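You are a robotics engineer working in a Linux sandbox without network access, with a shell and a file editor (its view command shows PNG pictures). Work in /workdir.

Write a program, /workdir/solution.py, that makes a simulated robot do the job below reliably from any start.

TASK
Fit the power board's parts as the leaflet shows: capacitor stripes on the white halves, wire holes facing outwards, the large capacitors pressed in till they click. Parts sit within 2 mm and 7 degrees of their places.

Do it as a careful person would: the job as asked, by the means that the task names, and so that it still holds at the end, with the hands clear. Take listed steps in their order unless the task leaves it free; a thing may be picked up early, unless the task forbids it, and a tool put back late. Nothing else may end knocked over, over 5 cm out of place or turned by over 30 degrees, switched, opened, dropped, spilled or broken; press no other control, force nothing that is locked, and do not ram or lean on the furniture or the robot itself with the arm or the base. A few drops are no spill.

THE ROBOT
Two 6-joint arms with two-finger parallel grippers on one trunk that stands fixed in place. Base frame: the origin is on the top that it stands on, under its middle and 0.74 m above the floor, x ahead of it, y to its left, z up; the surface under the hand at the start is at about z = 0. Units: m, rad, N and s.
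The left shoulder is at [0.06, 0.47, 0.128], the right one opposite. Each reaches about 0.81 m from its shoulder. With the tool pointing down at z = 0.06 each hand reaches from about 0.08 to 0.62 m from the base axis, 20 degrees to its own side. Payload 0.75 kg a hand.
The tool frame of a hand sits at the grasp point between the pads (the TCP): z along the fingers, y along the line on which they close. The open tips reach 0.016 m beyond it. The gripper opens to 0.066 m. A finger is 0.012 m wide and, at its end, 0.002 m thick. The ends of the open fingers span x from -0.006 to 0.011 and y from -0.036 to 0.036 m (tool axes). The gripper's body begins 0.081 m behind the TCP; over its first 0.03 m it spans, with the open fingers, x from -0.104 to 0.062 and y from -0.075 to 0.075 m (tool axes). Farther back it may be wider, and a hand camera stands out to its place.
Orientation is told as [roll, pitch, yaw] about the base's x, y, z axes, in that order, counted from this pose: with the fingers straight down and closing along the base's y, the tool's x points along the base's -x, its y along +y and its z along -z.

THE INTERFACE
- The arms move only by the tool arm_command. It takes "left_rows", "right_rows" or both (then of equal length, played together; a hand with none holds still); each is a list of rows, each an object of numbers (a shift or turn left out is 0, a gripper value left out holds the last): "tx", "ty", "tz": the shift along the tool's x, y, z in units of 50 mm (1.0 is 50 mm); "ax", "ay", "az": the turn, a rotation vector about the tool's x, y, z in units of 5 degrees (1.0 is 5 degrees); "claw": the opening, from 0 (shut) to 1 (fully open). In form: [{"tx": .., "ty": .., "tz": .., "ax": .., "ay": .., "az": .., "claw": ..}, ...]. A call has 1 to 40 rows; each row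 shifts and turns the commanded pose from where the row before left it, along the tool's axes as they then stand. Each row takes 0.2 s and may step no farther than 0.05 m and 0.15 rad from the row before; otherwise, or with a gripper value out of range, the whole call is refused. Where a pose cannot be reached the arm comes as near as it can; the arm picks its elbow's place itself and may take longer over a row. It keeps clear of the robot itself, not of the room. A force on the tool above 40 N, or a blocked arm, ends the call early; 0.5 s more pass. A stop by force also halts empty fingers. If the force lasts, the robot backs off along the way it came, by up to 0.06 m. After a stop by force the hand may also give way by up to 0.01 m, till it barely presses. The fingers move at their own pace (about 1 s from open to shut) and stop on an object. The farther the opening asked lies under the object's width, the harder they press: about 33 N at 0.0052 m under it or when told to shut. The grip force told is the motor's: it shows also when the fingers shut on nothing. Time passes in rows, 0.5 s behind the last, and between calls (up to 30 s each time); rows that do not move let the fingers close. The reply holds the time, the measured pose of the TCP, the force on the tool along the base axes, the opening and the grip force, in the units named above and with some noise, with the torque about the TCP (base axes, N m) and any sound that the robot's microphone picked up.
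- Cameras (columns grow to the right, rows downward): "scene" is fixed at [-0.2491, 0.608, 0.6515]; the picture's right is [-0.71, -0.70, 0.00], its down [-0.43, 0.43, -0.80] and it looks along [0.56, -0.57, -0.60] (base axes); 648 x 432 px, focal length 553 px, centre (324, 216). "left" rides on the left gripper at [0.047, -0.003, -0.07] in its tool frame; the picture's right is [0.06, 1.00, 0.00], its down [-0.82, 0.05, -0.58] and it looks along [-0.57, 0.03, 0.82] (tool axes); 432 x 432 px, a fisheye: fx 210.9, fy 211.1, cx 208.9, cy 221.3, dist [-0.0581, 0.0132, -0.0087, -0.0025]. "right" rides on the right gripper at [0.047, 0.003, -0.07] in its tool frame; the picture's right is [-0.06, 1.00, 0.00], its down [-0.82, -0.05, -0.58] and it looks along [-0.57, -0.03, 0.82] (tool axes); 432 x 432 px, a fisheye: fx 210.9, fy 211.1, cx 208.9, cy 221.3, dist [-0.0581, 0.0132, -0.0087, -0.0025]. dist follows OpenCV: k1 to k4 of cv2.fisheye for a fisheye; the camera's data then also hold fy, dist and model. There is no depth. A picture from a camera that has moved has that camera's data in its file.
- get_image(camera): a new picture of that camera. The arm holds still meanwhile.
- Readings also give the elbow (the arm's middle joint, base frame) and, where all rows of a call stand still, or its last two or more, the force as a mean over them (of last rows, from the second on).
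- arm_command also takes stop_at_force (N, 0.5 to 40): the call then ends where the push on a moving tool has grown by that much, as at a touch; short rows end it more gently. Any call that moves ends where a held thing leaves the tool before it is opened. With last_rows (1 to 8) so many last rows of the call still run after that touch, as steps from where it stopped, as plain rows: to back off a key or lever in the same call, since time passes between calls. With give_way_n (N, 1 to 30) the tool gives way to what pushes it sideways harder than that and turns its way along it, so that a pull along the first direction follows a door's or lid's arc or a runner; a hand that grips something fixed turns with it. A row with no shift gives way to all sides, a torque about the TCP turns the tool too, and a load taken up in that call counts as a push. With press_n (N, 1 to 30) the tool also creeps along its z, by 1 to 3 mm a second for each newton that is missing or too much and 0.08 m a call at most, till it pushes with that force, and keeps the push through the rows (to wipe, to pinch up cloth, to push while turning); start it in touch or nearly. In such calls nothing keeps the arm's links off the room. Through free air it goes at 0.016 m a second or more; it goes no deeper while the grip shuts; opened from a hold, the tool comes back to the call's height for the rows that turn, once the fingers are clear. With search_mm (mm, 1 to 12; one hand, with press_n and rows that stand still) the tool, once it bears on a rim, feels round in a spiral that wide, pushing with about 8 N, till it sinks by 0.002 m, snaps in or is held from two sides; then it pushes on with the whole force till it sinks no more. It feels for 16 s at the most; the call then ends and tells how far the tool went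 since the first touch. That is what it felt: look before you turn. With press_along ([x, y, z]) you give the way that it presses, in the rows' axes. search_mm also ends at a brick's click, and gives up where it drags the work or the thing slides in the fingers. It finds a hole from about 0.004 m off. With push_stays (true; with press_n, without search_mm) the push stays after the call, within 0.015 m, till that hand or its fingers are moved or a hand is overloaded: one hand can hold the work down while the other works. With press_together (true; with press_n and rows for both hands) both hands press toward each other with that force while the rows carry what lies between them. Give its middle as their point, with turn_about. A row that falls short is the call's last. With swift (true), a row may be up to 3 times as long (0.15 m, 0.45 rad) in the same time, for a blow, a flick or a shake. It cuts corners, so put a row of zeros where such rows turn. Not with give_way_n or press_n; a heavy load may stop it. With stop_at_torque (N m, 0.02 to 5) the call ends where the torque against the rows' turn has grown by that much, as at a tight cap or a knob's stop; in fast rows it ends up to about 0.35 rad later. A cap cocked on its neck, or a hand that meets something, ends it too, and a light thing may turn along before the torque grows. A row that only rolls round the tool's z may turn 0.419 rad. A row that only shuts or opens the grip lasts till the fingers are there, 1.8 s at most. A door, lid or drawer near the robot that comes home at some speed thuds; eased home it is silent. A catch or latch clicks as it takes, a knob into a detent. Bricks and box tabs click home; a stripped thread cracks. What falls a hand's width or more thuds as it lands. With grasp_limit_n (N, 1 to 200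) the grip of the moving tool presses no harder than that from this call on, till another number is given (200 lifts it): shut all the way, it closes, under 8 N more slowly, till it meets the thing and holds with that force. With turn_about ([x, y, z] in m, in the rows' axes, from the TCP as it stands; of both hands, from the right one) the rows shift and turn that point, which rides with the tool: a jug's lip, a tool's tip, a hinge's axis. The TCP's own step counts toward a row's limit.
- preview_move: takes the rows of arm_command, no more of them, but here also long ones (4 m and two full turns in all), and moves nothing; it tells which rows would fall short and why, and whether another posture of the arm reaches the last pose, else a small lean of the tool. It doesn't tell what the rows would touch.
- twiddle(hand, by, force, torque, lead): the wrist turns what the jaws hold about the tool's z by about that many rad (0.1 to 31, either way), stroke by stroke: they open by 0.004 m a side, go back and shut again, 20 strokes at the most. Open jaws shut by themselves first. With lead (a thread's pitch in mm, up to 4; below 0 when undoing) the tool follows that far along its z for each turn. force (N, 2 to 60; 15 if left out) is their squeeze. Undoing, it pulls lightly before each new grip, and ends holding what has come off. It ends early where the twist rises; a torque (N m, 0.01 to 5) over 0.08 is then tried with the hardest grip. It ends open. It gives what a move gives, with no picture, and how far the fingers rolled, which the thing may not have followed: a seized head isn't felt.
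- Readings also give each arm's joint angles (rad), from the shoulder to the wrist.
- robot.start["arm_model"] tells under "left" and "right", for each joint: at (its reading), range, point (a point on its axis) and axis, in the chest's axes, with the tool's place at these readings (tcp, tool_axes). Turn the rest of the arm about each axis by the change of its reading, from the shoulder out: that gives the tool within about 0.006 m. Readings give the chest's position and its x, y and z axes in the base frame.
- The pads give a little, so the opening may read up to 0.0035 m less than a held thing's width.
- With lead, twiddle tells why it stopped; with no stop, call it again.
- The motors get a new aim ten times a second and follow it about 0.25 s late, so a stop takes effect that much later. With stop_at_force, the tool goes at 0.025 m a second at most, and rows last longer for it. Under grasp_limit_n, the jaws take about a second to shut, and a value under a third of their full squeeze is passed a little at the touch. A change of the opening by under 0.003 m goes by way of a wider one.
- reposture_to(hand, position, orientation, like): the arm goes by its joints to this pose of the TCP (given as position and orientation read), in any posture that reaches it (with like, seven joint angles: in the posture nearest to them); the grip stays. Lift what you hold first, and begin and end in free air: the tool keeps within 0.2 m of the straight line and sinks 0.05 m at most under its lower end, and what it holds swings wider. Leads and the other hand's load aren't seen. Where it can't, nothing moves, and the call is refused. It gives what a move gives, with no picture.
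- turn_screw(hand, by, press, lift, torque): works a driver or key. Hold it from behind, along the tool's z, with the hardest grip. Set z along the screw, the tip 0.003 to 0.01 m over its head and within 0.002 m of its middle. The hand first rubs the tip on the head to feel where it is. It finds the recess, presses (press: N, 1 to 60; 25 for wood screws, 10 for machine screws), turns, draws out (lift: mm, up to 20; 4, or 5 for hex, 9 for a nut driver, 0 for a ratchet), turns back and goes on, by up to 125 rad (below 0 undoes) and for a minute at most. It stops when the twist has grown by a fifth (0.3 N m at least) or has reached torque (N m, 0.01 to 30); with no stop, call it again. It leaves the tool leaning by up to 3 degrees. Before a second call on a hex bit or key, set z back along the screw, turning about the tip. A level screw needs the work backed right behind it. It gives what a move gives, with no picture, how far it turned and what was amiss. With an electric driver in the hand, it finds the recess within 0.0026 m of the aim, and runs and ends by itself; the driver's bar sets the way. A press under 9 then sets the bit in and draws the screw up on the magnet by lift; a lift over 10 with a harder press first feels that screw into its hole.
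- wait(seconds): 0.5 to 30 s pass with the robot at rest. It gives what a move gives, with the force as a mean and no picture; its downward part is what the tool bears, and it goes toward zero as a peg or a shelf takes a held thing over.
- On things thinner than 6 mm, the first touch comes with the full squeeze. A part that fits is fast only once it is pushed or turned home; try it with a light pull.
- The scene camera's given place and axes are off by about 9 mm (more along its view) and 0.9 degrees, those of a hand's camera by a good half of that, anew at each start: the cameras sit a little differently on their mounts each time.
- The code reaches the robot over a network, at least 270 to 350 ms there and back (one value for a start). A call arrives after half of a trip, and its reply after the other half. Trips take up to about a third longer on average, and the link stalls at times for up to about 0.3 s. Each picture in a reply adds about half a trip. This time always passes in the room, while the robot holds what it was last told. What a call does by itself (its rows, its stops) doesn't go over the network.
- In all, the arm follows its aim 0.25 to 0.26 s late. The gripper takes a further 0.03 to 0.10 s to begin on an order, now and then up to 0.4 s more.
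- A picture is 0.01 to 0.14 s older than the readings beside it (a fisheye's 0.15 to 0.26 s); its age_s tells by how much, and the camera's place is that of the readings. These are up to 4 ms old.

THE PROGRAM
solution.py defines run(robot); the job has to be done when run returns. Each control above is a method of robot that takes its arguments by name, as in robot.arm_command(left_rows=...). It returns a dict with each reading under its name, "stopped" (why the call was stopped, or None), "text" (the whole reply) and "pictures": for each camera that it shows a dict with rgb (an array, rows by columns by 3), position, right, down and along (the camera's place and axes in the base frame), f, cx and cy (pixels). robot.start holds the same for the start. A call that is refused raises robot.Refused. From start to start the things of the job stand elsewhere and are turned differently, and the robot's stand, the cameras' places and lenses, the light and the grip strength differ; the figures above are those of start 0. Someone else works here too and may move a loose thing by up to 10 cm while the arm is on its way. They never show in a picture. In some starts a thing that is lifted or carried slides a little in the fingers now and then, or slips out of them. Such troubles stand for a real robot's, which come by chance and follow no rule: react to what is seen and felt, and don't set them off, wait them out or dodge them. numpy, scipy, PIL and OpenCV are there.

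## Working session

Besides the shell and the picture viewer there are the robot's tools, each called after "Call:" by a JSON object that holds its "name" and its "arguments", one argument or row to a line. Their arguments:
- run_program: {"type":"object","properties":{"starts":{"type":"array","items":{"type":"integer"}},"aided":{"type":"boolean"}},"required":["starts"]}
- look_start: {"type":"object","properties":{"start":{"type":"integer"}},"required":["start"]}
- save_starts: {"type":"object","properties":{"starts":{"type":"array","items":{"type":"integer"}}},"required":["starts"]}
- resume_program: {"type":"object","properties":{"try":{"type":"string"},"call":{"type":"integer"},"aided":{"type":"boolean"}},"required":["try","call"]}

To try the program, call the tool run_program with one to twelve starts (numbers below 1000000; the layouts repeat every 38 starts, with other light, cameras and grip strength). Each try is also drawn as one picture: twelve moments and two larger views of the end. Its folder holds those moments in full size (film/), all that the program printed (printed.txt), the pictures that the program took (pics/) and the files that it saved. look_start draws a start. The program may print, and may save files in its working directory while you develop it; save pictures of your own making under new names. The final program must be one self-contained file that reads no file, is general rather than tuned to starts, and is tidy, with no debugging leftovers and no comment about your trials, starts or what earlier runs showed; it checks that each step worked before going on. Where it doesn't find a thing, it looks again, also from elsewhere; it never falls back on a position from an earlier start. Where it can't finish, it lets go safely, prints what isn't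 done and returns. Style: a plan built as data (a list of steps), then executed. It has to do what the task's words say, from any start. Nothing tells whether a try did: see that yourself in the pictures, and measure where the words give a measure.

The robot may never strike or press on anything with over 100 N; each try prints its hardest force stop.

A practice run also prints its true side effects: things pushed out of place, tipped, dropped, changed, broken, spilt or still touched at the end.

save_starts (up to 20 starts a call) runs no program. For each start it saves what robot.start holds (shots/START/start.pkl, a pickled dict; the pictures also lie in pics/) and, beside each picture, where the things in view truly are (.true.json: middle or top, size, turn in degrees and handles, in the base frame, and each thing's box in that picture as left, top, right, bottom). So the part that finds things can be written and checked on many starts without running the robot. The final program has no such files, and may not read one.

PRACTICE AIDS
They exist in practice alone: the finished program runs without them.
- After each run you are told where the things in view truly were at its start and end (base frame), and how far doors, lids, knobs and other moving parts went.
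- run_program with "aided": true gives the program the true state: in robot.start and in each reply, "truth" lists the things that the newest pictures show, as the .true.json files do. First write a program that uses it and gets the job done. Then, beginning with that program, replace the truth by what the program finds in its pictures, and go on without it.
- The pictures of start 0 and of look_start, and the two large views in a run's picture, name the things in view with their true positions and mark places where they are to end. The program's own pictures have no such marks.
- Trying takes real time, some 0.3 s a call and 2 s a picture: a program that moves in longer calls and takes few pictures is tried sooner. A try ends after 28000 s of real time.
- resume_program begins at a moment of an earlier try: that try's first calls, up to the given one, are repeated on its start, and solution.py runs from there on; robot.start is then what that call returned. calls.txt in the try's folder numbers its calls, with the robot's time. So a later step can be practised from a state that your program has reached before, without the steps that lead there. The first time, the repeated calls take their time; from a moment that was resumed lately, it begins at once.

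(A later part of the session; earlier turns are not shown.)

Call:
{"name": "run_program", "arguments": {
  "starts": [114,117,119,121,122,124,126,127,137,139,140,145]
}}

```text
start 114: the program ran to its end; ended at 2151 s after 940 calls; force stops 0; side effects: none; picture: runs/032_start114/film.png
truly, at the start (base frame, m): buzzer middle [0.272, -0.169, 0.01], turned -128.0 degrees; film capacitor middle [0.078, 0.265, 0.006], turned -108.0 degrees; screw terminal middle [0.495, 0.407, 0.006], turned -89.0 degrees; screw terminal middle [0.424, 0.254, 0.019], turned 36.0 degrees; choke middle [0.164, 0.006, 0.014], turned 80.0 degrees; small capacitor middle [0.404, -0.1, 0.008], turned 71.0 degrees; small capacitor middle [0.472, 0.095, 0.008], turned -31.0 degrees; power relay middle [0.428, -0.093, 0.016], turned -129.0 degrees; power relay middle [0.401, 0.046, 0.016], turned 121.0 degrees; power relay middle [0.485, 0.29, 0.016], turned 133.0 degrees; transformer middle [0.344, 0.443, 0.017], turned 58.0 degrees; heat sink middle [0.167, -0.287, 0.022], turned 161.0 degrees; large capacitor middle [0.312, 0.257, 0.03], turned 82.0 degrees; large capacitor middle [0.209, 0.18, 0.029], turned 27.0 degrees; power board holder middle [0.275, -0.02, 0.014], turned -90.0 degrees; narrow parts block middle [0.325, -0.215, 0.006], turned -90.0 degrees
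truly, at the end (base frame, m): buzzer middle [0.275, -0.104, 0.026], turned -89.0 degrees; film capacitor middle [0.261, 0.05, 0.029], turned -90.0 degrees; screw terminal middle [0.223, 0.016, 0.028], turned -90.0 degrees; screw terminal middle [0.223, 0.058, 0.028], turned -90.0 degrees; choke middle [0.271, 0.004, 0.03], turned 90.0 degrees; small capacitor middle [0.275, -0.07, 0.032], turned 179.0 degrees; small capacitor middle [0.275, -0.034, 0.032], turned 0.0 degrees; power relay middle [0.233, -0.096, 0.032], turned -90.0 degrees; power relay middle [0.233, -0.06, 0.032], turned -90.0 degrees; power relay middle [0.233, -0.024, 0.032], turned -90.0 degrees; transformer middle [0.307, 0.048, 0.033], turned -91.0 degrees; heat sink middle [0.317, -0.094, 0.038], turned -90.0 degrees; large capacitor middle [0.315, -0.006, 0.04], turned -90.0 degrees; large capacitor middle [0.315, -0.048, 0.04], turned -90.0 degrees; spacer middle [0.293, -0.363, 0.025], turned -90.0 degrees; spacer middle [0.235, -0.363, 0.025], turned -90.0 degrees
fit the screw terminal at (-80, -52) mm of the board: the screw terminal does not show where it was
All parts are fitted.

start 117: the program ran to its end; ended at 2298 s after 950 calls; force stops 0; side effects: none; picture: runs/032_start117/film.png
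truly, at the start (base frame, m): buzzer middle [0.44, 0.03, 0.01], turned 45.0 degrees; film capacitor middle [0.115, -0.076, 0.006], turned 75.0 degrees; screw terminal middle [0.184, 0.289, 0.006], turned -149.0 degrees; screw terminal middle [0.103, 0.298, 0.006], turned 56.0 degrees; choke middle [0.399, 0.061, 0.014], turned -168.0 degrees; small capacitor middle [0.084, -0.124, 0.008], turned -139.0 degrees; small capacitor middle [0.447, 0.388, 0.008], turned -91.0 degrees; power relay middle [0.167, 0.01, 0.016], turned 83.0 degrees; power relay middle [0.342, 0.38, 0.007], turned -145.0 degrees; power relay middle [0.173, 0.123, 0.016], turned 151.0 degrees; transformer middle [0.094, 0.026, 0.017], turned -27.0 degrees; heat sink middle [0.464, -0.15, 0.007], turned 89.0 degrees; large capacitor middle [0.363, 0.103, 0.012], turned -121.0 degrees; large capacitor middle [0.455, -0.035, 0.013], turned 108.0 degrees; clock module middle [0.409, -0.411, 0.017], turned -90.0 degrees; control knob middle [0.351, -0.387, 0.022], turned -90.0 degrees
truly, at the end (base frame, m): buzzer middle [0.275, -0.104, 0.026], turned -90.0 degrees; film capacitor middle [0.261, 0.05, 0.029], turned 89.0 degrees; screw terminal middle [0.223, 0.016, 0.028], turned -90.0 degrees; screw terminal middle [0.223, 0.058, 0.028], turned -90.0 degrees; choke middle [0.271, 0.004, 0.03], turned -91.0 degrees; small capacitor middle [0.275, -0.07, 0.032], turned -180.0 degrees; small capacitor middle [0.275, -0.034, 0.032], turned 1.0 degrees; power relay middle [0.233, -0.096, 0.032], turned -90.0 degrees; power relay middle [0.233, -0.024, 0.032], turned -90.0 degrees; power relay middle [0.233, -0.06, 0.032], turned -90.0 degrees; transformer middle [0.307, 0.048, 0.033], turned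 -90.0 degrees; heat sink middle [0.317, -0.094, 0.038], turned -90.0 degrees; large capacitor middle [0.315, -0.006, 0.04], turned -90.0 degrees; large capacitor middle [0.315, -0.048, 0.039], turned -90.0 degrees; spacer middle [0.293, -0.363, 0.025], turned -90.0 degrees; spacer middle [0.235, -0.363, 0.025], turned -90.0 degrees
All parts are fitted.

start 119: the program ran to its end; ended at 2090 s after 915 calls; force stops 0; side effects: none; picture: runs/032_start119/film.png
truly, at the start (base frame, m): buzzer middle [0.39, -0.117, 0.01], turned 18.0 degrees; film capacitor middle [0.406, 0.108, 0.006], turned -120.0 degrees; screw terminal middle [0.378, 0.019, 0.006], turned -116.0 degrees; screw terminal middle [0.154, 0.335, 0.006], turned -12.0 degrees; choke middle [0.186, 0.191, 0.01], turned -87.0 degrees; small capacitor middle [0.394, -0.175, 0.008], turned 147.0 degrees; small capacitor middle [0.248, 0.321, 0.023], turned 20.0 degrees; power relay middle [0.316, -0.234, 0.023], turned -127.0 degrees; power relay middle [0.374, 0.405, 0.016], turned -118.0 degrees; power relay middle [0.238, 0.412, 0.016], turned -146.0 degrees; transformer middle [0.147, 0.261, 0.017], turned 160.0 degrees; heat sink middle [0.113, -0.135, 0.007], turned 72.0 degrees; large capacitor middle [0.158, 0.054, 0.013], turned -68.0 degrees; large capacitor middle [0.618, 0.249, 0.013], turned 15.0 degrees; clock module middle [0.409, -0.411, 0.017], turned -90.0 degrees; control knob middle [0.351, -0.387, 0.022], turned -90.0 degrees
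truly, at the end (base frame, m): buzzer middle [0.275, -0.104, 0.026], turned -89.0 degrees; film capacitor middle [0.261, 0.05, 0.029], turned 90.0 degrees; screw terminal middle [0.223, 0.016, 0.028], turned -90.0 degrees; screw terminal middle [0.223, 0.058, 0.028], turned -90.0 degrees; choke middle [0.271, 0.004, 0.03], turned -90.0 degrees; small capacitor middle [0.275, -0.07, 0.032], turned 178.0 degrees; small capacitor middle [0.275, -0.034, 0.032], turned 1.0 degrees; power relay middle [0.233, -0.096, 0.032], turned -88.0 degrees; power relay middle [0.233, -0.06, 0.032], turned -90.0 degrees; power relay middle [0.233, -0.024, 0.032], turned -91.0 degrees; transformer middle [0.307, 0.048, 0.033], turned -91.0 degrees; heat sink middle [0.317, -0.094, 0.038], turned -91.0 degrees; large capacitor middle [0.315, -0.048, 0.04], turned -90.0 degrees; large capacitor middle [0.315, -0.006, 0.04], turned -90.0 degrees; spacer middle [0.293, -0.363, 0.025], turned -90.0 degrees; spacer middle [0.235, -0.363, 0.025], turned -90.0 degrees
fit the screw terminal at (-38, -52) mm of the board: the screw terminal does not show where it was
All parts are fitted.

start 121: the program ran to its end; ended at 3018 s after 1223 calls; force stops 0; side effects: none; picture: runs/032_start121/film.png
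truly, at the start (base frame, m): buzzer middle [0.168, 0.023, 0.01], turned -57.0 degrees; film capacitor middle [0.405, 0.014, 0.006], turned 153.0 degrees; screw terminal middle [0.439, 0.012, 0.006], turned -55.0 degrees; screw terminal middle [0.215, 0.419, 0.006], turned 110.0 degrees; choke middle [0.159, 0.154, 0.014], turned 136.0 degrees; small capacitor middle [0.383, -0.056, 0.008], turned -115.0 degrees; small capacitor middle [0.346, 0.411, 0.008], turned 47.0 degrees; power relay middle [0.179, -0.182, 0.016], turned -60.0 degrees; power relay middle [0.492, 0.259, 0.007], turned -94.0 degrees; power relay middle [0.494, 0.302, 0.007], turned -108.0 degrees; transformer middle [0.171, 0.309, 0.017], turned -160.0 degrees; heat sink middle [0.406, -0.131, 0.007], turned 93.0 degrees; large capacitor middle [0.489, 0.095, 0.018], turned 101.0 degrees; large capacitor middle [0.419, 0.125, 0.013], turned 170.0 degrees; clock module middle [0.409, -0.411, 0.017], turned -90.0 degrees; control knob middle [0.351, -0.387, 0.022], turned -90.0 degrees
truly, at the end (base frame, m): buzzer middle [0.275, -0.104, 0.026], turned 89.0 degrees; film capacitor middle [0.261, 0.05, 0.029], turned 90.0 degrees; screw terminal middle [0.223, 0.058, 0.028], turned -90.0 degrees; choke middle [0.271, 0.004, 0.03], turned 91.0 degrees; small capacitor middle [0.275, -0.07, 0.032], turned 179.0 degrees; small capacitor middle [0.275, -0.034, 0.032], turned 1.0 degrees; power relay middle [0.233, -0.096, 0.032], turned -90.0 degrees; power relay middle [0.233, -0.024, 0.032], turned -90.0 degrees; power relay middle [0.233, -0.06, 0.032], turned -91.0 degrees; transformer middle [0.307, 0.048, 0.033], turned -90.0 degrees; heat sink middle [0.317, -0.094, 0.038], turned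 -90.0 degrees; large capacitor middle [0.315, -0.048, 0.039], turned -90.0 degrees; large capacitor middle [0.315, -0.006, 0.039], turned -90.0 degrees; spacer middle [0.293, -0.363, 0.025], turned -90.0 degrees; spacer middle [0.235, -0.363, 0.025], turned -90.0 degrees; spacer middle [0.235, -0.411, 0.025], turned -90.0 degrees
fit the screw terminal at (-38, -52) mm of the board: the right arm was stopped: stopped in row 9 (right hand): the held thing left the tool; the commanded pose is now the measured one
fit the screw terminal at (-38, -52) mm of the board: no screw terminal was found
fit the screw terminal at (-38, -52) mm of the board: no screw terminal was found
fit the screw terminal at (-38, -52) mm of the board: no screw terminal was found
fit the choke at (-26, -4) mm of the board: the left arm was stopped: stopped in row 12 (left hand): the held thing left the tool; the commanded pose is now the measured one
fit the choke at (-26, -4) mm of the board: the left arm was stopped: stopped in row 28 (left hand): the held thing left the tool; the commanded pose is now the measured one
fit the power relay at (2, -42) mm of the board: the right arm was stopped: stopped in row 14 (right hand): the held thing left the tool; the commanded pose is now the measured one
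fit the large capacitor at (26, 40) mm of the board: the right arm was stopped: stopped in row 1 (right hand): the held thing left the tool; the commanded pose is now the measured one
fit the large capacitor at (26, 40) mm of the board: the right arm was stopped: stopped in row 10 (right hand): the held thing left the tool; the commanded pose is now the measured one
make sure of the screw terminal at (-38, -52) mm of the board: no screw terminal was found
Not done: the screw terminal at (-38, -52) mm of the board

start 122: the program ran to its end; ended at 1969 s after 796 calls; force stops 0; side effects: none; picture: runs/032_start122/film.png
truly, at the start (base frame, m): buzzer middle [0.338, -0.129, 0.01], turned 56.0 degrees; film capacitor middle [0.402, 0.369, 0.006], turned -54.0 degrees; screw terminal middle [0.291, 0.386, 0.006], turned 133.0 degrees; screw terminal middle [0.128, 0.348, 0.006], turned 162.0 degrees; choke middle [0.102, 0.047, 0.014], turned -44.0 degrees; small capacitor middle [0.053, -0.092, 0.008], turned 125.0 degrees; small capacitor middle [0.026, 0.207, 0.008], turned -22.0 degrees; power relay middle [0.349, 0.061, 0.016], turned -22.0 degrees; power relay middle [0.537, 0.239, 0.016], turned 48.0 degrees; power relay middle [0.365, 0.01, 0.016], turned -133.0 degrees; transformer middle [0.259, 0.084, 0.019], turned -35.0 degrees; heat sink middle [0.376, -0.182, 0.007], turned -82.0 degrees; large capacitor middle [0.368, -0.047, 0.013], turned 71.0 degrees; large capacitor middle [0.223, 0.411, 0.013], turned -29.0 degrees; power board holder middle [0.225, -0.07, 0.014], turned -90.0 degrees; wide parts block middle [0.282, 0.208, 0.006], turned -90.0 degrees
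truly, at the end (base frame, m): buzzer middle [0.225, -0.154, 0.026], turned 89.0 degrees; film capacitor middle [0.211, 0.0, 0.029], turned -90.0 degrees; screw terminal middle [0.173, 0.008, 0.028], turned -90.0 degrees; screw terminal middle [0.173, -0.034, 0.028], turned -91.0 degrees; choke middle [0.221, -0.046, 0.03], turned -89.0 degrees; small capacitor middle [0.225, -0.12, 0.032], turned -179.0 degrees; small capacitor middle [0.225, -0.084, 0.032], turned -2.0 degrees; power relay middle [0.183, -0.11, 0.032], turned -90.0 degrees; power relay middle [0.183, -0.074, 0.032], turned -90.0 degrees; power relay middle [0.183, -0.146, 0.032], turned -90.0 degrees; transformer middle [0.257, -0.002, 0.033], turned -90.0 degrees; heat sink middle [0.267, -0.144, 0.038], turned -91.0 degrees; large capacitor middle [0.265, -0.098, 0.04], turned -90.0 degrees; large capacitor middle [0.265, -0.056, 0.039], turned -90.0 degrees; thumb nut middle [0.243, -0.365, 0.021], turned -90.0 degrees; spacer middle [0.243, -0.413, 0.025], turned -90.0 degrees
All parts are fitted.

start 124: the program ran to its end; ended at 2823 s after 1140 calls; force stops 0; side effects: none; picture: runs/032_start124/film.png
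truly, at the start (base frame, m): buzzer middle [0.425, 0.017, 0.01], turned -65.0 degrees; film capacitor middle [0.061, 0.134, 0.006], turned -178.0 degrees; screw terminal middle [0.106, 0.325, 0.006], turned 52.0 degrees; screw terminal middle [0.168, 0.326, 0.006], turned -176.0 degrees; choke middle [0.477, 0.191, 0.01], turned -88.0 degrees; small capacitor middle [0.527, -0.27, 0.008], turned 89.0 degrees; small capacitor middle [0.414, -0.065, 0.008], turned -19.0 degrees; power relay middle [0.094, -0.069, 0.016], turned 147.0 degrees; power relay middle [0.32, 0.415, 0.016], turned 91.0 degrees; power relay middle [0.092, 0.247, 0.016], turned -144.0 degrees; transformer middle [0.431, 0.106, 0.017], turned 100.0 degrees; heat sink middle [0.436, -0.139, 0.007], turned 166.0 degrees; large capacitor middle [0.501, 0.313, 0.013], turned 114.0 degrees; large capacitor middle [0.527, 0.368, 0.013], turned -135.0 degrees; power board holder middle [0.275, -0.02, 0.014], turned -90.0 degrees; wide parts block middle [0.332, 0.257, 0.006], turned -90.0 degrees
truly, at the end (base frame, m): buzzer middle [0.275, -0.104, 0.026], turned -91.0 degrees; film capacitor middle [0.261, 0.05, 0.029], turned 90.0 degrees; screw terminal middle [0.223, 0.016, 0.028], turned -90.0 degrees; screw terminal middle [0.223, 0.058, 0.028], turned -90.0 degrees; choke middle [0.271, 0.004, 0.03], turned -93.0 degrees; small capacitor middle [0.275, -0.07, 0.032], turned 180.0 degrees; small capacitor middle [0.275, -0.034, 0.032], turned -3.0 degrees; power relay middle [0.233, -0.096, 0.032], turned -90.0 degrees; power relay middle [0.233, -0.024, 0.032], turned -91.0 degrees; power relay middle [0.233, -0.06, 0.032], turned -90.0 degrees; transformer middle [0.307, 0.048, 0.033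], turned -91.0 degrees; heat sink middle [0.317, -0.094, 0.038], turned -90.0 degrees; large capacitor middle [0.315, -0.048, 0.04], turned -90.0 degrees; large capacitor middle [0.315, -0.006, 0.039], turned -90.0 degrees; spacer middle [0.293, -0.363, 0.025], turned -90.0 degrees; spacer middle [0.235, -0.363, 0.025], turned -90.0 degrees
fit the buzzer at (82, 0) mm of the board: the fingers missed the buzzer
fit the screw terminal at (-38, -52) mm of the board: the right arm was stopped: stopped in row 15 (right hand): the held thing left the tool; the commanded pose is now the measured one
fit the choke at (-26, -4) mm of the board: the left arm was stopped: stopped in row 18 (left hand): the held thing left the tool; the commanded pose is now the measured one
All parts are fitted.

start 126: the program ran to its end; ended at 2324 s after 990 calls; force stops 1, the hardest at 44 N; side effects: none; picture: runs/032_start126/film.png
truly, at the start (base frame, m): buzzer middle [0.431, -0.219, 0.01], turned -166.0 degrees; film capacitor middle [0.34, 0.02, 0.006], turned 41.0 degrees; screw terminal middle [0.026, 0.104, 0.006], turned 172.0 degrees; screw terminal middle [0.408, 0.505, 0.006], turned 156.0 degrees; choke middle [0.393, 0.092, 0.014], turned 10.0 degrees; small capacitor middle [0.392, -0.025, 0.008], turned 125.0 degrees; small capacitor middle [0.348, 0.141, 0.008], turned -2.0 degrees; power relay middle [0.197, -0.22, 0.007], turned -113.0 degrees; power relay middle [0.228, 0.184, 0.016], turned -82.0 degrees; power relay middle [0.309, 0.302, 0.023], turned 48.0 degrees; transformer middle [0.082, 0.251, 0.017], turned 81.0 degrees; heat sink middle [0.066, -0.185, 0.007], turned 60.0 degrees; large capacitor middle [0.239, 0.473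, 0.013], turned -117.0 degrees; large capacitor middle [0.445, 0.374, 0.012], turned -91.0 degrees; leaflet middle [0.539, -0.51, 0.133], turned -90.0 degrees; clock module middle [0.359, -0.361, 0.017], turned -90.0 degrees
truly, at the end (base frame, m): buzzer middle [0.225, -0.054, 0.026], turned 90.0 degrees; film capacitor middle [0.211, 0.1, 0.029], turned 90.0 degrees; screw terminal middle [0.173, 0.066, 0.028], turned -90.0 degrees; screw terminal middle [0.173, 0.108, 0.028], turned -90.0 degrees; choke middle [0.221, 0.054, 0.03], turned 89.0 degrees; small capacitor middle [0.225, 0.016, 0.032], turned -1.0 degrees; small capacitor middle [0.225, -0.02, 0.032], turned -180.0 degrees; power relay middle [0.183, -0.046, 0.032], turned -90.0 degrees; power relay middle [0.183, -0.01, 0.032], turned -90.0 degrees; power relay middle [0.183, 0.026, 0.032], turned -90.0 degrees; transformer middle [0.257, 0.098, 0.033], turned -90.0 degrees; heat sink middle [0.267, -0.044, 0.038], turned -90.0 degrees; large capacitor middle [0.265, 0.044, 0.04], turned -90.0 degrees; large capacitor middle [0.265, 0.002, 0.039], turned -90.0 degrees; thumb nut middle [0.243, -0.361, 0.021], turned -90.0 degrees; control knob middle [0.301, -0.337, 0.022], turned -90.0 degrees
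fit the small capacitor at (48, 0) mm of the board: the fingers missed the small capacitor
fit the power relay at (74, -42) mm of the board: the right arm was stopped: stopped in row 6 (right hand): the force on the tool changed by as much as was asked; the commanded pose now lies on the row's line, as far along as the tool got
fit the power relay at (74, -42) mm of the board: the fingers did not get round the power relay
fit the power relay at (74, -42) mm of the board: the fingers did not get round the power relay
fit the power relay at (74, -42) mm of the board: the right arm was stopped: stopped in row 5 (right hand): the force on the tool changed by as much as was asked; the commanded pose now lies on the row's line, as far along as the tool got
fit the power relay at (74, -42) mm of the board: the right arm was stopped: stopped in row 2 (right hand): the force on the tool passed its limit at 44 N (the readings are from after the stop); the commanded pose is now the measured one
fit the power relay at (74, -42) mm of the board: the fingers did not get round the power relay
fit the power relay at (74, -42) mm of the board: the right arm was stopped: stopped in row 5 (right hand): the force on the tool changed by as much as was asked; the commanded pose now lies on the row's line, as far along as the tool got
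fit the power relay at (74, -42) mm of the board: the fingers did not get round the power relay
All parts are fitted.

start 127: the program ran to its end; ended at 2114 s after 900 calls; force stops 0; side effects: none; picture: runs/032_start127/film.png
truly, at the start (base frame, m): buzzer middle [0.343, -0.124, 0.01], turned 156.0 degrees; film capacitor middle [0.389, 0.301, 0.019], turned -165.0 degrees; screw terminal middle [0.316, 0.514, 0.006], turned -174.0 degrees; screw terminal middle [0.19, 0.254, 0.006], turned 75.0 degrees; choke middle [0.266, 0.459, 0.014], turned 128.0 degrees; small capacitor middle [0.418, -0.035, 0.008], turned 153.0 degrees; small capacitor middle [0.452, 0.019, 0.008], turned -89.0 degrees; power relay middle [0.09, 0.041, 0.016], turned -138.0 degrees; power relay middle [0.163, 0.196, 0.016], turned -156.0 degrees; power relay middle [0.411, 0.094, 0.016], turned 69.0 degrees; transformer middle [0.025, 0.309, 0.017], turned -126.0 degrees; heat sink middle [0.111, -0.196, 0.007], turned 60.0 degrees; large capacitor middle [0.5, 0.302, 0.013], turned 31.0 degrees; large capacitor middle [0.443, 0.152, 0.013], turned 109.0 degrees; narrow parts block middle [0.325, -0.165, 0.006], turned -90.0 degrees; power board holder middle [0.275, 0.03, 0.014], turned -90.0 degrees
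truly, at the end (base frame, m): buzzer middle [0.275, -0.054, 0.026], turned 89.0 degrees; film capacitor middle [0.261, 0.1, 0.029], turned -90.0 degrees; screw terminal middle [0.223, 0.108, 0.028], turned -91.0 degrees; screw terminal middle [0.223, 0.066, 0.028], turned -90.0 degrees; choke middle [0.271, 0.054, 0.03], turned -89.0 degrees; small capacitor middle [0.275, -0.02, 0.032], turned -180.0 degrees; small capacitor middle [0.275, 0.016, 0.032], turned 1.0 degrees; power relay middle [0.233, -0.046, 0.032], turned -90.0 degrees; power relay middle [0.233, 0.026, 0.032], turned -90.0 degrees; power relay middle [0.233, -0.01, 0.032], turned -90.0 degrees; transformer middle [0.307, 0.098, 0.033], turned -90.0 degrees; heat sink middle [0.317, -0.044, 0.038], turned -90.0 degrees; large capacitor middle [0.315, 0.044, 0.039], turned -90.0 degrees; large capacitor middle [0.315, 0.002, 0.039], turned -90.0 degrees; spacer middle [0.235, -0.361, 0.025], turned -90.0 degrees; thumb nut middle [0.293, -0.361, 0.021], turned -90.0 degrees
All parts are fitted.

start 137: the program ran to its end; ended at 2908 s after 1199 calls; force stops 0; side effects: power kit narrow was pushed out of place; picture: runs/032_start137/film.png
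truly, at the start (base frame, m): buzzer middle [0.473, -0.057, 0.01], turned 1.0 degrees; film capacitor middle [0.151, 0.218, 0.006], turned -115.0 degrees; screw terminal middle [0.476, 0.182, 0.006], turned -101.0 degrees; screw terminal middle [0.286, 0.406, 0.006], turned 126.0 degrees; choke middle [0.227, 0.133, 0.01], turned 177.0 degrees; small capacitor middle [0.161, -0.063, 0.008], turned -104.0 degrees; small capacitor middle [0.101, 0.186, 0.008], turned 46.0 degrees; power relay middle [0.451, -0.203, 0.016], turned 98.0 degrees; power relay middle [0.171, 0.112, 0.016], turned 177.0 degrees; power relay middle [0.58, 0.255, 0.016], turned 0.0 degrees; transformer middle [0.471, 0.265, 0.019], turned -101.0 degrees; heat sink middle [0.159, -0.215, 0.016], turned 92.0 degrees; large capacitor middle [0.315, 0.396, 0.012], turned 121.0 degrees; large capacitor middle [0.428, 0.055, 0.013], turned 125.0 degrees; clock module middle [0.409, -0.411, 0.017], turned -90.0 degrees; control knob middle [0.351, -0.387, 0.022], turned -90.0 degrees
truly, at the end (base frame, m): buzzer middle [0.275, -0.104, 0.026], turned -90.0 degrees; film capacitor middle [0.261, 0.05, 0.029], turned 90.0 degrees; screw terminal middle [0.223, 0.016, 0.028], turned -90.0 degrees; screw terminal middle [0.223, 0.058, 0.028], turned -89.0 degrees; choke middle [0.271, 0.004, 0.03], turned -90.0 degrees; small capacitor middle [0.275, -0.07, 0.032], turned 179.0 degrees; small capacitor middle [0.275, -0.034, 0.032], turned -1.0 degrees; power relay middle [0.233, -0.096, 0.032], turned -90.0 degrees; power relay middle [0.233, -0.06, 0.032], turned -90.0 degrees; power relay middle [0.233, -0.024, 0.032], turned -91.0 degrees; transformer middle [0.307, 0.048, 0.033], turned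 -91.0 degrees; heat sink middle [0.065, -0.216, 0.016], turned 74.0 degrees; large capacitor middle [0.315, -0.006, 0.039], turned -90.0 degrees; large capacitor middle [0.315, -0.048, 0.04], turned -90.0 degrees; spacer middle [0.292, -0.365, 0.025], turned -90.0 degrees; spacer middle [0.235, -0.365, 0.025], turned -90.0 degrees
fit the buzzer at (82, 0) mm of the board: the fingers did not get round the buzzer
fit the heat sink at (72, 42) mm of the board: the right arm was stopped: stopped in row 12 (right hand): the held thing left the tool; the commanded pose is now the measured one
fit the heat sink at (72, 42) mm of the board: the right arm was stopped: stopped in row 12 (right hand): the held thing left the tool; the commanded pose is now the measured one
fit the heat sink at (72, 42) mm of the board: the right arm was stopped: stopped in row 8 (right hand): the held thing left the tool; the commanded pose is now the measured one
fit the heat sink at (72, 42) mm of the board: the fingers missed the heat sink
fit the heat sink at (72, 42) mm of the board: no heat sink was found
fit the heat sink at (72, 42) mm of the board: no heat sink was found
fit the large capacitor at (26, 40) mm of the board: the large capacitor does not show where it was
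make sure of the heat sink at (72, 42) mm of the board: no heat sink was found
Not done: the heat sink at (72, 42) mm of the board

start 139: the program ran to its end; ended at 1815 s after 793 calls; force stops 0; side effects: none; picture: runs/032_start139/film.png
truly, at the start (base frame, m): buzzer middle [0.386, 0.016, 0.01], turned 32.0 degrees; film capacitor middle [0.415, 0.079, 0.006], turned 14.0 degrees; screw terminal middle [0.425, 0.135, 0.006], turned -157.0 degrees; screw terminal middle [0.189, 0.184, 0.006], turned 103.0 degrees; choke middle [0.396, -0.058, 0.014], turned -58.0 degrees; small capacitor middle [0.479, 0.001, 0.008], turned -137.0 degrees; small capacitor middle [0.532, 0.342, 0.008], turned 175.0 degrees; power relay middle [0.53, -0.284, 0.016], turned 97.0 degrees; power relay middle [0.167, 0.099, 0.016], turned -146.0 degrees; power relay middle [0.394, 0.393, 0.016], turned 137.0 degrees; transformer middle [0.193, 0.333, 0.019], turned 2.0 degrees; heat sink middle [0.403, -0.25, 0.016], turned 0.0 degrees; large capacitor middle [0.085, 0.202, 0.013], turned 147.0 degrees; large capacitor middle [0.122, -0.051, 0.013], turned 57.0 degrees; clock module middle [0.409, -0.411, 0.017], turned -90.0 degrees; control knob middle [0.351, -0.387, 0.022], turned -90.0 degrees
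truly, at the end (base frame, m): buzzer middle [0.275, -0.104, 0.026], turned 90.0 degrees; film capacitor middle [0.261, 0.05, 0.029], turned 91.0 degrees; screw terminal middle [0.223, 0.016, 0.028], turned -90.0 degrees; screw terminal middle [0.223, 0.058, 0.028], turned -90.0 degrees; choke middle [0.271, 0.004, 0.03], turned -91.0 degrees; small capacitor middle [0.275, -0.07, 0.032], turned -179.0 degrees; small capacitor middle [0.275, -0.034, 0.032], turned 1.0 degrees; power relay middle [0.233, -0.096, 0.032], turned -90.0 degrees; power relay middle [0.233, -0.06, 0.032], turned -90.0 degrees; power relay middle [0.233, -0.024, 0.032], turned -90.0 degrees; transformer middle [0.307, 0.048, 0.033], turned -90.0 degrees; heat sink middle [0.317, -0.094, 0.038], turned -90.0 degrees; large capacitor middle [0.315, -0.006, 0.04], turned -90.0 degrees; large capacitor middle [0.315, -0.047, 0.04], turned -90.0 degrees; spacer middle [0.293, -0.363, 0.025], turned -90.0 degrees; spacer middle [0.235, -0.363, 0.025], turned -90.0 degrees
All parts are fitted.

start 140: the program ran to its end; ended at 1841 s after 800 calls; force stops 0; side effects: none; picture: runs/032_start140/film.png
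truly, at the start (base frame, m): buzzer middle [0.134, -0.096, 0.01], turned 138.0 degrees; film capacitor middle [0.173, 0.269, 0.006], turned 119.0 degrees; screw terminal middle [0.436, 0.373, 0.006], turned -175.0 degrees; screw terminal middle [0.167, -0.022, 0.006], turned 17.0 degrees; choke middle [0.263, 0.397, 0.014], turned 151.0 degrees; small capacitor middle [0.096, -0.138, 0.008], turned 16.0 degrees; small capacitor middle [0.402, 0.073, 0.008], turned 73.0 degrees; power relay middle [0.097, -0.192, 0.016], turned -149.0 degrees; power relay middle [0.174, 0.391, 0.016], turned 159.0 degrees; power relay middle [0.317, 0.137, 0.018], turned 168.0 degrees; transformer middle [0.087, 0.169, 0.017], turned -157.0 degrees; heat sink middle [0.112, 0.0, 0.007], turned 168.0 degrees; large capacitor middle [0.439, 0.486, 0.013], turned 167.0 degrees; large capacitor middle [0.436, -0.077, 0.013], turned -31.0 degrees; power board holder middle [0.275, -0.02, 0.014], turned -90.0 degrees; wide parts block middle [0.335, 0.255, 0.006], turned -91.0 degrees
truly, at the end (base frame, m): buzzer middle [0.275, -0.104, 0.026], turned 90.0 degrees; film capacitor middle [0.261, 0.05, 0.029], turned -90.0 degrees; screw terminal middle [0.223, 0.058, 0.028], turned -90.0 degrees; screw terminal middle [0.223, 0.016, 0.028], turned -90.0 degrees; choke middle [0.271, 0.004, 0.03], turned -91.0 degrees; small capacitor middle [0.275, -0.07, 0.032], turned 179.0 degrees; small capacitor middle [0.275, -0.034, 0.032], turned 0.0 degrees; power relay middle [0.233, -0.096, 0.032], turned -90.0 degrees; power relay middle [0.233, -0.024, 0.032], turned -90.0 degrees; power relay middle [0.233, -0.06, 0.032], turned -90.0 degrees; transformer middle [0.307, 0.048, 0.033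], turned -90.0 degrees; heat sink middle [0.317, -0.094, 0.038], turned -90.0 degrees; large capacitor middle [0.315, -0.006, 0.04], turned -90.0 degrees; large capacitor middle [0.315, -0.047, 0.04], turned -90.0 degrees; spacer middle [0.293, -0.363, 0.025], turned -90.0 degrees; spacer middle [0.235, -0.363, 0.025], turned -90.0 degrees
fit the film capacitor at (-72, -14) mm of the board: the left arm was stopped: stopped in row 12 (left hand): the force on the tool changed by as much as was asked; the commanded pose now lies on the row's line, as far along as the tool got
All parts are fitted.

start 145: the program ran to its end; ended at 1919 s after 844 calls; force stops 1, the hardest at 42 N; side effects: none; picture: runs/032_start145/film.png
truly, at the start (base frame, m): buzzer middle [0.451, -0.057, 0.01], turned 49.0 degrees; film capacitor middle [0.158, 0.14, 0.006], turned 174.0 degrees; screw terminal middle [0.187, 0.345, 0.006], turned -69.0 degrees; screw terminal middle [0.48, 0.407, 0.006], turned 166.0 degrees; choke middle [0.159, 0.364, 0.014], turned -83.0 degrees; small capacitor middle [0.478, -0.14, 0.008], turned 12.0 degrees; small capacitor middle [0.594, 0.232, 0.008], turned 3.0 degrees; power relay middle [0.385, -0.1, 0.016], turned -13.0 degrees; power relay middle [0.389, -0.014, 0.016], turned 54.0 degrees; power relay middle [0.128, -0.054, 0.016], turned -104.0 degrees; transformer middle [0.057, 0.194, 0.017], turned -173.0 degrees; heat sink middle [0.24, -0.275, 0.013], turned -1.0 degrees; large capacitor middle [0.45, 0.085, 0.013], turned -132.0 degrees; large capacitor middle [0.38, 0.105, 0.013], turned 54.0 degrees; power board holder middle [0.275, -0.02, 0.014], turned -90.0 degrees; wide parts block middle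 [0.332, 0.258, 0.006], turned -90.0 degrees
truly, at the end (base frame, m): buzzer middle [0.275, -0.104, 0.026], turned -92.0 degrees; film capacitor middle [0.261, 0.05, 0.029], turned -91.0 degrees; screw terminal middle [0.223, 0.016, 0.028], turned -89.0 degrees; screw terminal middle [0.223, 0.058, 0.028], turned -91.0 degrees; choke middle [0.271, 0.004, 0.03], turned 90.0 degrees; small capacitor middle [0.275, -0.07, 0.032], turned -179.0 degrees; small capacitor middle [0.275, -0.034, 0.032], turned 1.0 degrees; power relay middle [0.233, -0.096, 0.032], turned -90.0 degrees; power relay middle [0.233, -0.024, 0.032], turned -89.0 degrees; power relay middle [0.233, -0.06, 0.032], turned -90.0 degrees; transformer middle [0.307, 0.048, 0.033], turned -90.0 degrees; heat sink middle [0.317, -0.094, 0.038], turned -91.0 degrees; large capacitor middle [0.315, -0.047, 0.04], turned -90.0 degrees; large capacitor middle [0.315, -0.006, 0.039], turned -90.0 degrees; spacer middle [0.293, -0.363, 0.025], turned -90.0 degrees; spacer middle [0.235, -0.363, 0.025], turned -90.0 degrees
fit the choke at (-26, -4) mm of the board: the choke does not show where it was
fit the choke at (-26, -4) mm of the board: the left arm was stopped: stopped in row 2 (left hand): the force on the tool passed its limit at 42 N (the readings are from after the stop); the commanded pose is now the measured one
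fit the large capacitor at (26, 40) mm of the board: the fingers did not get round the large capacitor
All parts are fitted.
```

View /workdir/runs/032_start121/film.png

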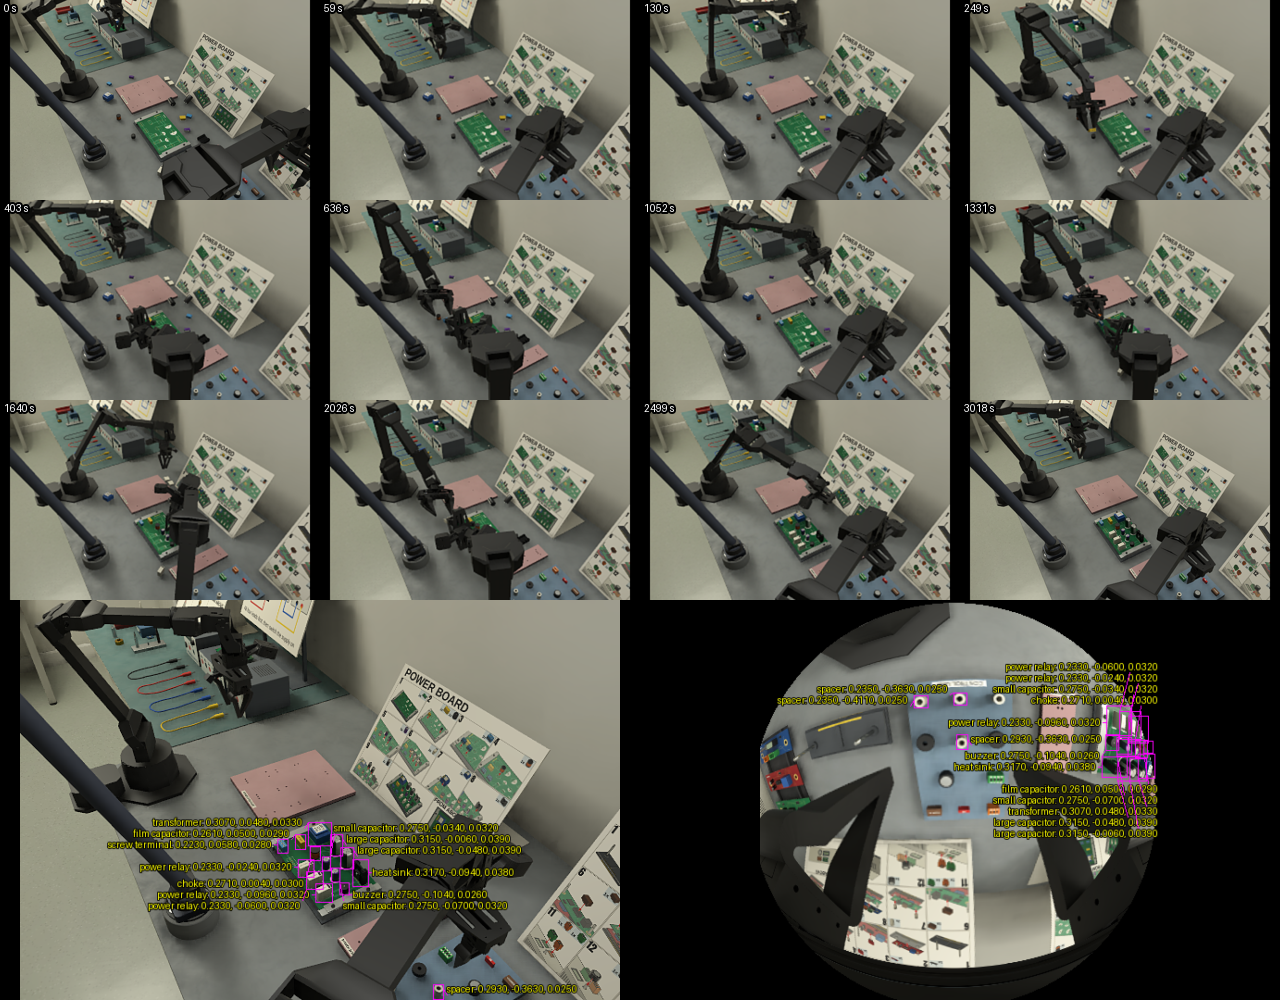

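View /workdir/runs/032_start137/film.png

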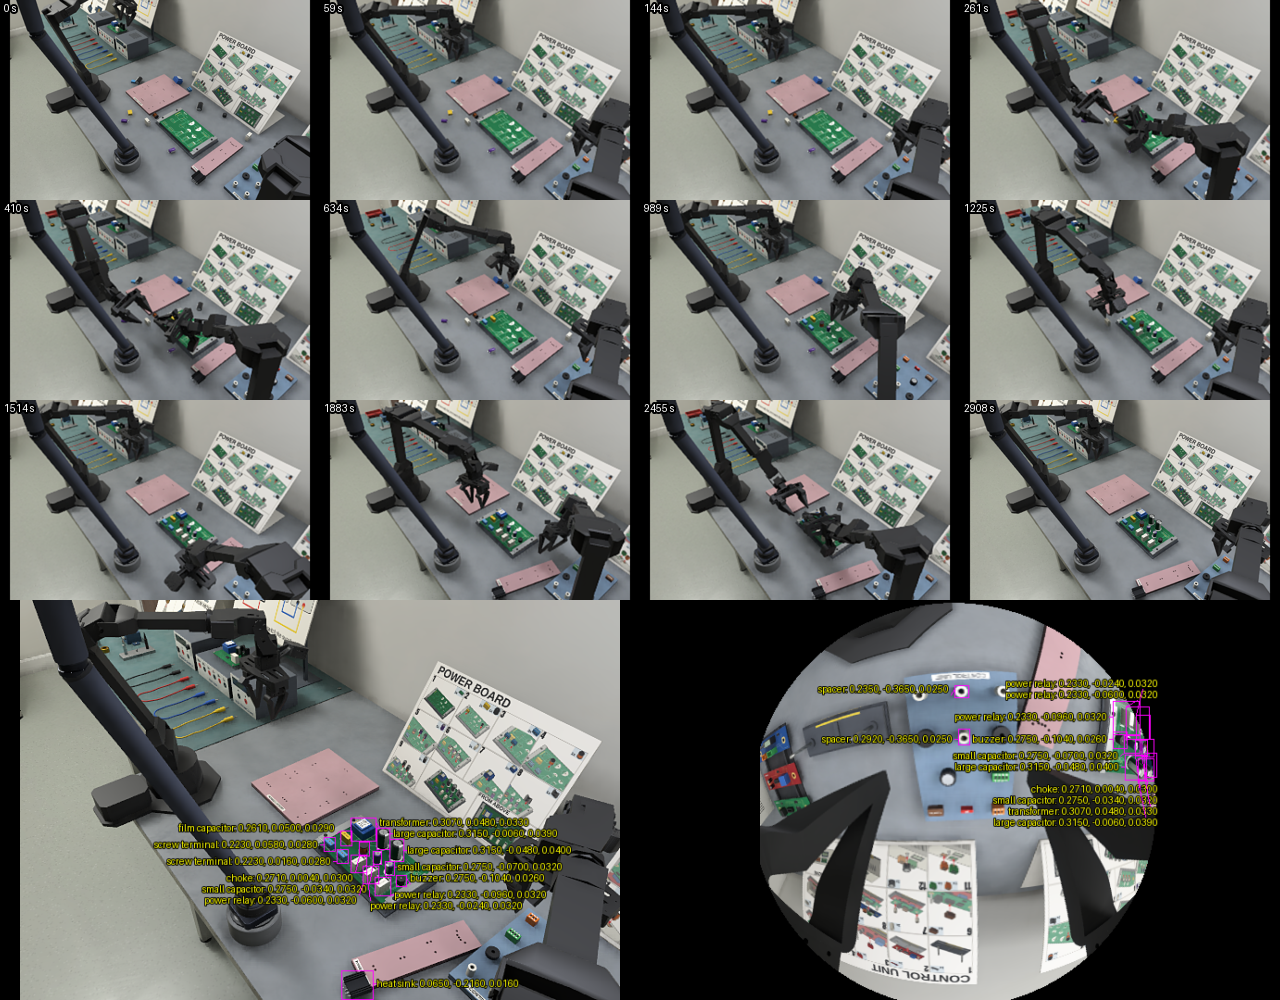

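```bash
cd /workdir; cat src/62_bench.py; ls runs/032_start121 runs/032_start121/film; ls runs/032_start121/pics | wc -l; head -30 runs/032_start121/calls.txt
```

```text
# ---------------------------------------------------------------- looking round

# Yaw, pitch and roll (degrees), distance and aim beside the board's middle (m), for the right arm.
CALIBRATION_POSES = [(150, 20, 0, 0.09, 0, -0.04), (110, -10, 15, 0.11, 0, 0.02), (70, 25, -20, 0.1, -0.02, -0.04),
                     (30, -15, 20, 0.09, 0.02, 0), (0, 10, 0, 0.13, 0, -0.03), (20, 30, 10, 0.08, 0, -0.05),
                     (-80, 0, 35, 0.1, 0, -0.03)]
# Points that spread over each arm's half of the table, for the left arm.
SURVEY_POINTS = [(0.34, 0.08), (0.48, 0.08), (0.48, 0.24), (0.48, 0.4), (0.34, 0.42), (0.34, 0.24),
                 (0.2, 0.36), (0.2, 0.22), (0.06, 0.24), (0.12, 0.08)]
WORK_AREA = box((-50, 680), (-440, 565), (-10, 100))


class Bench(Cell):
    """Finds the board, the fixtures and the parts."""

    def __init__(self, robot):
        super().__init__(robot)
        self.calibration, self.pattern, self.board_in_doubt = None, None, False
        self.blocks, self.foreign, self.blocks_in_doubt = Solids(), Solids(), True
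        self.survey_shifts = itertools.cycle([(0, 0), (0.06, -0.06), (-0.05, 0.06)])

    @property
    def board(self):
        return self.calibration.board

    def move_board(self, board):
        """Notes a new pose of the board, with its holder and the parts in it."""
        for part in self.parts:
            if part.fitted:
                part.pose = board @ inverse(self.board) @ part.pose
        self.calibration.board = board
        self.screens = HOLDER.at(board) + self.blocks + self.foreign
        self.fixtures = self.screens + BEYOND

    def track_board(self, view):
        """Makes sure from a hand's picture that the board is where it was, and follows small shifts."""
        held = self.solids(view.arm).at(view.arm.here())
        board, agreed = self.pattern.refine(view, self.board, self.solids() + held)
        if agreed < 0.52:
            self.board_in_doubt = True
            raise Trouble("the board does not show where it was")
        self.move_board(board)

    def find_board(self):
        """Looks for the board anew, from above and from changing sides."""
        arm, views = next(arm for arm in self.arms[::-1] if not self.held(arm)), []
        for _ in range(4):
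            before = self.board
            view = self.look_at(arm, before[:3, 3], 0.21, views)
            if view:
                views.append(view)
                board, agreed = self.pattern.search(view, before, self.solids())
                if agreed > 0.4:
                    self.move_board(board)
                    if agreed > 0.52 and apart(before, board)[0] < 0.01:
                        self.board_in_doubt = False
                        return
        raise Trouble("the board was not found again")

    def board_aims(self):
        """Points at which to look for the board, the likeliest first."""
        if self.calibration:
            return [self.board[:3, 3]] * 4
        guesses = board_guesses(View(self.robot.get_image(camera="scene")["pictures"]["scene"]))
        return [M[:3, 3] for M in guesses[:1]] + [(x, y, BOARD_TOP) for x in (0.25, 0.36) for y in (0, 0.12, -0.12)]

    def sight_board(self, arm):
        """Takes pictures till one shows the board's holes."""
        aims, shun = self.board_aims(), []
        for _ in range(10):
            view = self.look_at(arm, aims[0], 0.19, shun) if aims else None
            guesses = board_guesses(view) if view else []
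            for guess in guesses:
                calibration = self.calibration or Calibration(self.arms, guess)
                if calibration.add(view, 0.06 if self.calibration else 0.02):
                    self.calibration = calibration
                    return
            aims, shun = [M[:3, 3] for M in guesses[:1]] + aims[1:], shun[-1:] + [view] * bool(view)
        raise Trouble(f"the {arm.side} camera did not find the board")

    def calibration_postures(self, arm):
        """Postures that show the board from many sides. The tool leans where the board is far."""
        for yaw, pitch, roll, distance, dx, dy in CALIBRATION_POSES:
            for lean in (0, 8, 16, 24):
                R = rx(arm.sign * lean * DEG) @ pointing(arm.sign * yaw * DEG, pitch * DEG, arm.sign * roll * DEG)
                point = self.board[:3, 3] + (dx, arm.sign * dy, 0) - R @ ry(-27 * DEG) @ UP * distance
                q = arm.reach(pose(R, np.maximum(point, (-1, -1, 0.085))))
                if q is not None and clearance(arm, q, self.carried(arm), self.scenery()) > -0.006:
                    yield q
                    break

    def calibrate(self):
        """Learns the board's pose and the arms' errors from views of the board."""
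        for arm in self.arms:
            self.park(arm)
        for arm in self.arms:
            self.sight_board(arm)
            count = 1
            for q in self.calibration_postures(arm):
                self.travel(arm, q, rest=3)
                count += self.calibration.add(self.look(arm), 0.03 if count < 2 else 0.014)
            self.park(arm)
            if count < 3:
                raise Trouble(f"the {arm.side} camera saw too little of the board")
        self.pattern = BoardPattern(self.calibration.views(), self.board)

    def floors_at(self, point):
        """The heights on which a part may lie at a point: none where it can't be one of this job's."""
        here = speck(point)
        plate = column(110, (-128, 0)) + box((-250, 0), (-106, 106), (-128, 0))
        mounts = column(62, (0, 90)) + together(plate.at(shift(*arm.shoulder)) for arm in self.arms)
        if WORK_AREA.gap(here) > 0 or (self.foreign + mounts).gap(here) < -0.002:
            return []
        rooms = {BLOCK_TOP: self.blocks.gap(here), BOARD_TOP: HOLDER.at(self.board).gap(here)}
        beneath = [height for height, room in rooms.items() if room < (0.018 if height == BLOCK_TOP else 0.012)]
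        reach = abs(moved(inverse(self.board), point)[:2]) - (0.1, 0.05)
        return beneath if reach.max() < 0 else [0.0] + beneath

    def pictures_of(self, points, distance):
        views = [self.look_at(self.nearest_arm((x, y, 0)), (x, y, 0), distance) for x, y in points]
        return [view for view in views if view]

    def survey(self):
        """Looks over the whole table for the fixtures and the loose parts, from other places each time."""
        views, points = [], np.add(SURVEY_POINTS, next(self.survey_shifts))
        for arm in self.arms:
            views += self.pictures_of(points * (1, SIDE[arm.side]), 0.24)
            self.park(arm)
        if self.blocks_in_doubt:
            found = zip(find_fixtures(views), (self.blocks, self.foreign))
            self.blocks, self.foreign = (max(pair, key=lambda solids: len(solids.corners)) for pair in found)
            self.blocks_in_doubt = False
            self.move_board(self.board)
            for view in views:
                view.block(self.screens)
        holder = HOLDER.at(self.board)
        self.renew(views, list(KINDS), lambda point: holder.gap(speck(point)) > -0.002)

    def search(self, name, point):
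        """Looks round a point for the parts that look like one kind."""
        steps = np.array([(0, 0), (0.08, 0), (0, 0.08), (-0.08, 0), (0, -0.08)])
        views = self.pictures_of(np.clip(point[:2] + steps, (0.05, -0.4), (0.55, 0.5)), 0.2)
        self.renew(views, alike(name), lambda other: np.linalg.norm((other - point)[:2]) < 0.18)

    def renew(self, views, names, covered):
        """Replaces the loose parts of these kinds in a region by those that the pictures show."""
        self.parts = [part for part in self.parts
                      if not (part.loose and part.kind.name in names and covered(part.centre))]
        known, holder = self.solids(), HOLDER.at(self.board)
        wanted = Counter(name for name, *_ in LEAFLET if name in names) - Counter(
            part.kind.name for part in self.parts if part.certainty > SURE)

        def floors_at(point):
            return covered(point) and known.gap(speck(point)) > 0 and self.floors_at(point)

        for part in find_parts(views, {name: wanted[name] for name in names}, floors_at, known + holder + self.foreign):
            if part.certainty > SURE or holder.gap(speck(part.centre)) > -0.002:
                self.parts.append(part)

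    def examine(self, part):
        """Takes a close look at what may be a part, and notes what is there instead of it."""
        self.parts.remove(part)
        neighbours, point = self.solids(), part.centre
        self.parts.append(part)
        views = []
        for _ in range(2):
            views += filter(None, [self.look_at(self.nearest_arm(point), point, 0.14, views)])
        self.parts.remove(part)
        if views:
            found = identify(views, point, alike(part.kind.name), self.floors_at(point) or [0.0], neighbours)
            fitted = together(other.solids() for other in self.parts if other.fitted)
            if found.certainty > SURE and found.solids().gap(fitted) > -0.004:
                found.odds = {found.kind.name: found.certainty}
                self.parts.append(found)
                return found
        return None

    def locate(self, name, wanted):
        """A loose part of a kind of which so many are left: one on the board, else the leftmost. Looks ever wider."""
        def precedence(part):
            return HOLDER.at(self.board).gap(speck(part.centre)) < 0, part.centre[1]

        lost = []
        for widen in (lambda: [self.search(name, point) for point in lost], self.survey, None):
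            while hopes := sorted((part for part in self.parts if part.loose and part.odds.get(name, 0) > FAINT),
                                  key=lambda part: -part.odds[name]):
                part = max([part for part in hopes[:wanted] if part.odds[name] > SURE] or hopes[:1], key=precedence)
                found = self.examine(part)
                if found and found.kind.name == name:
                    return found
                if not found and part.certainty > SURE:
                    lost.append(part.centre)
            if widen:
                widen()
        raise Setback(f"no {name} was found")
runs/032_start121:
calls.txt
film
film.png
pics
printed.txt
solution.py

runs/032_start121/film:
00_0s.png
01_59s.png
02_130s.png
03_249s.png
04_403s.png
05_636s.png
06_1052s.png
07_1331s.png
08_1640s.png
09_2026s.png
10_2499s.png
11_3018s.png
768
1 0.9 s reposture_to
2 2.0 s reposture_to
3 3.5 s arm_command
4 5.3 s arm_command
5 5.7 s get_image
6 9.2 s arm_command
7 9.5 s get_image
8 17.1 s arm_command
9 17.4 s get_image
10 21.0 s arm_command
11 21.3 s get_image
12 25.3 s arm_command
13 25.6 s get_image
14 30.4 s arm_command
15 30.7 s get_image
16 34.1 s arm_command
17 34.4 s get_image
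18 37.4 s arm_command
19 37.7 s get_image
20 47.1 s arm_command
21 49.6 s arm_command
22 50.0 s get_image
23 59.3 s arm_command
24 60.4 s arm_command
25 63.5 s arm_command
26 63.9 s get_image
27 71.7 s arm_command
28 72.0 s get_image
29 75.8 s arm_command
30 76.2 s get_image
```

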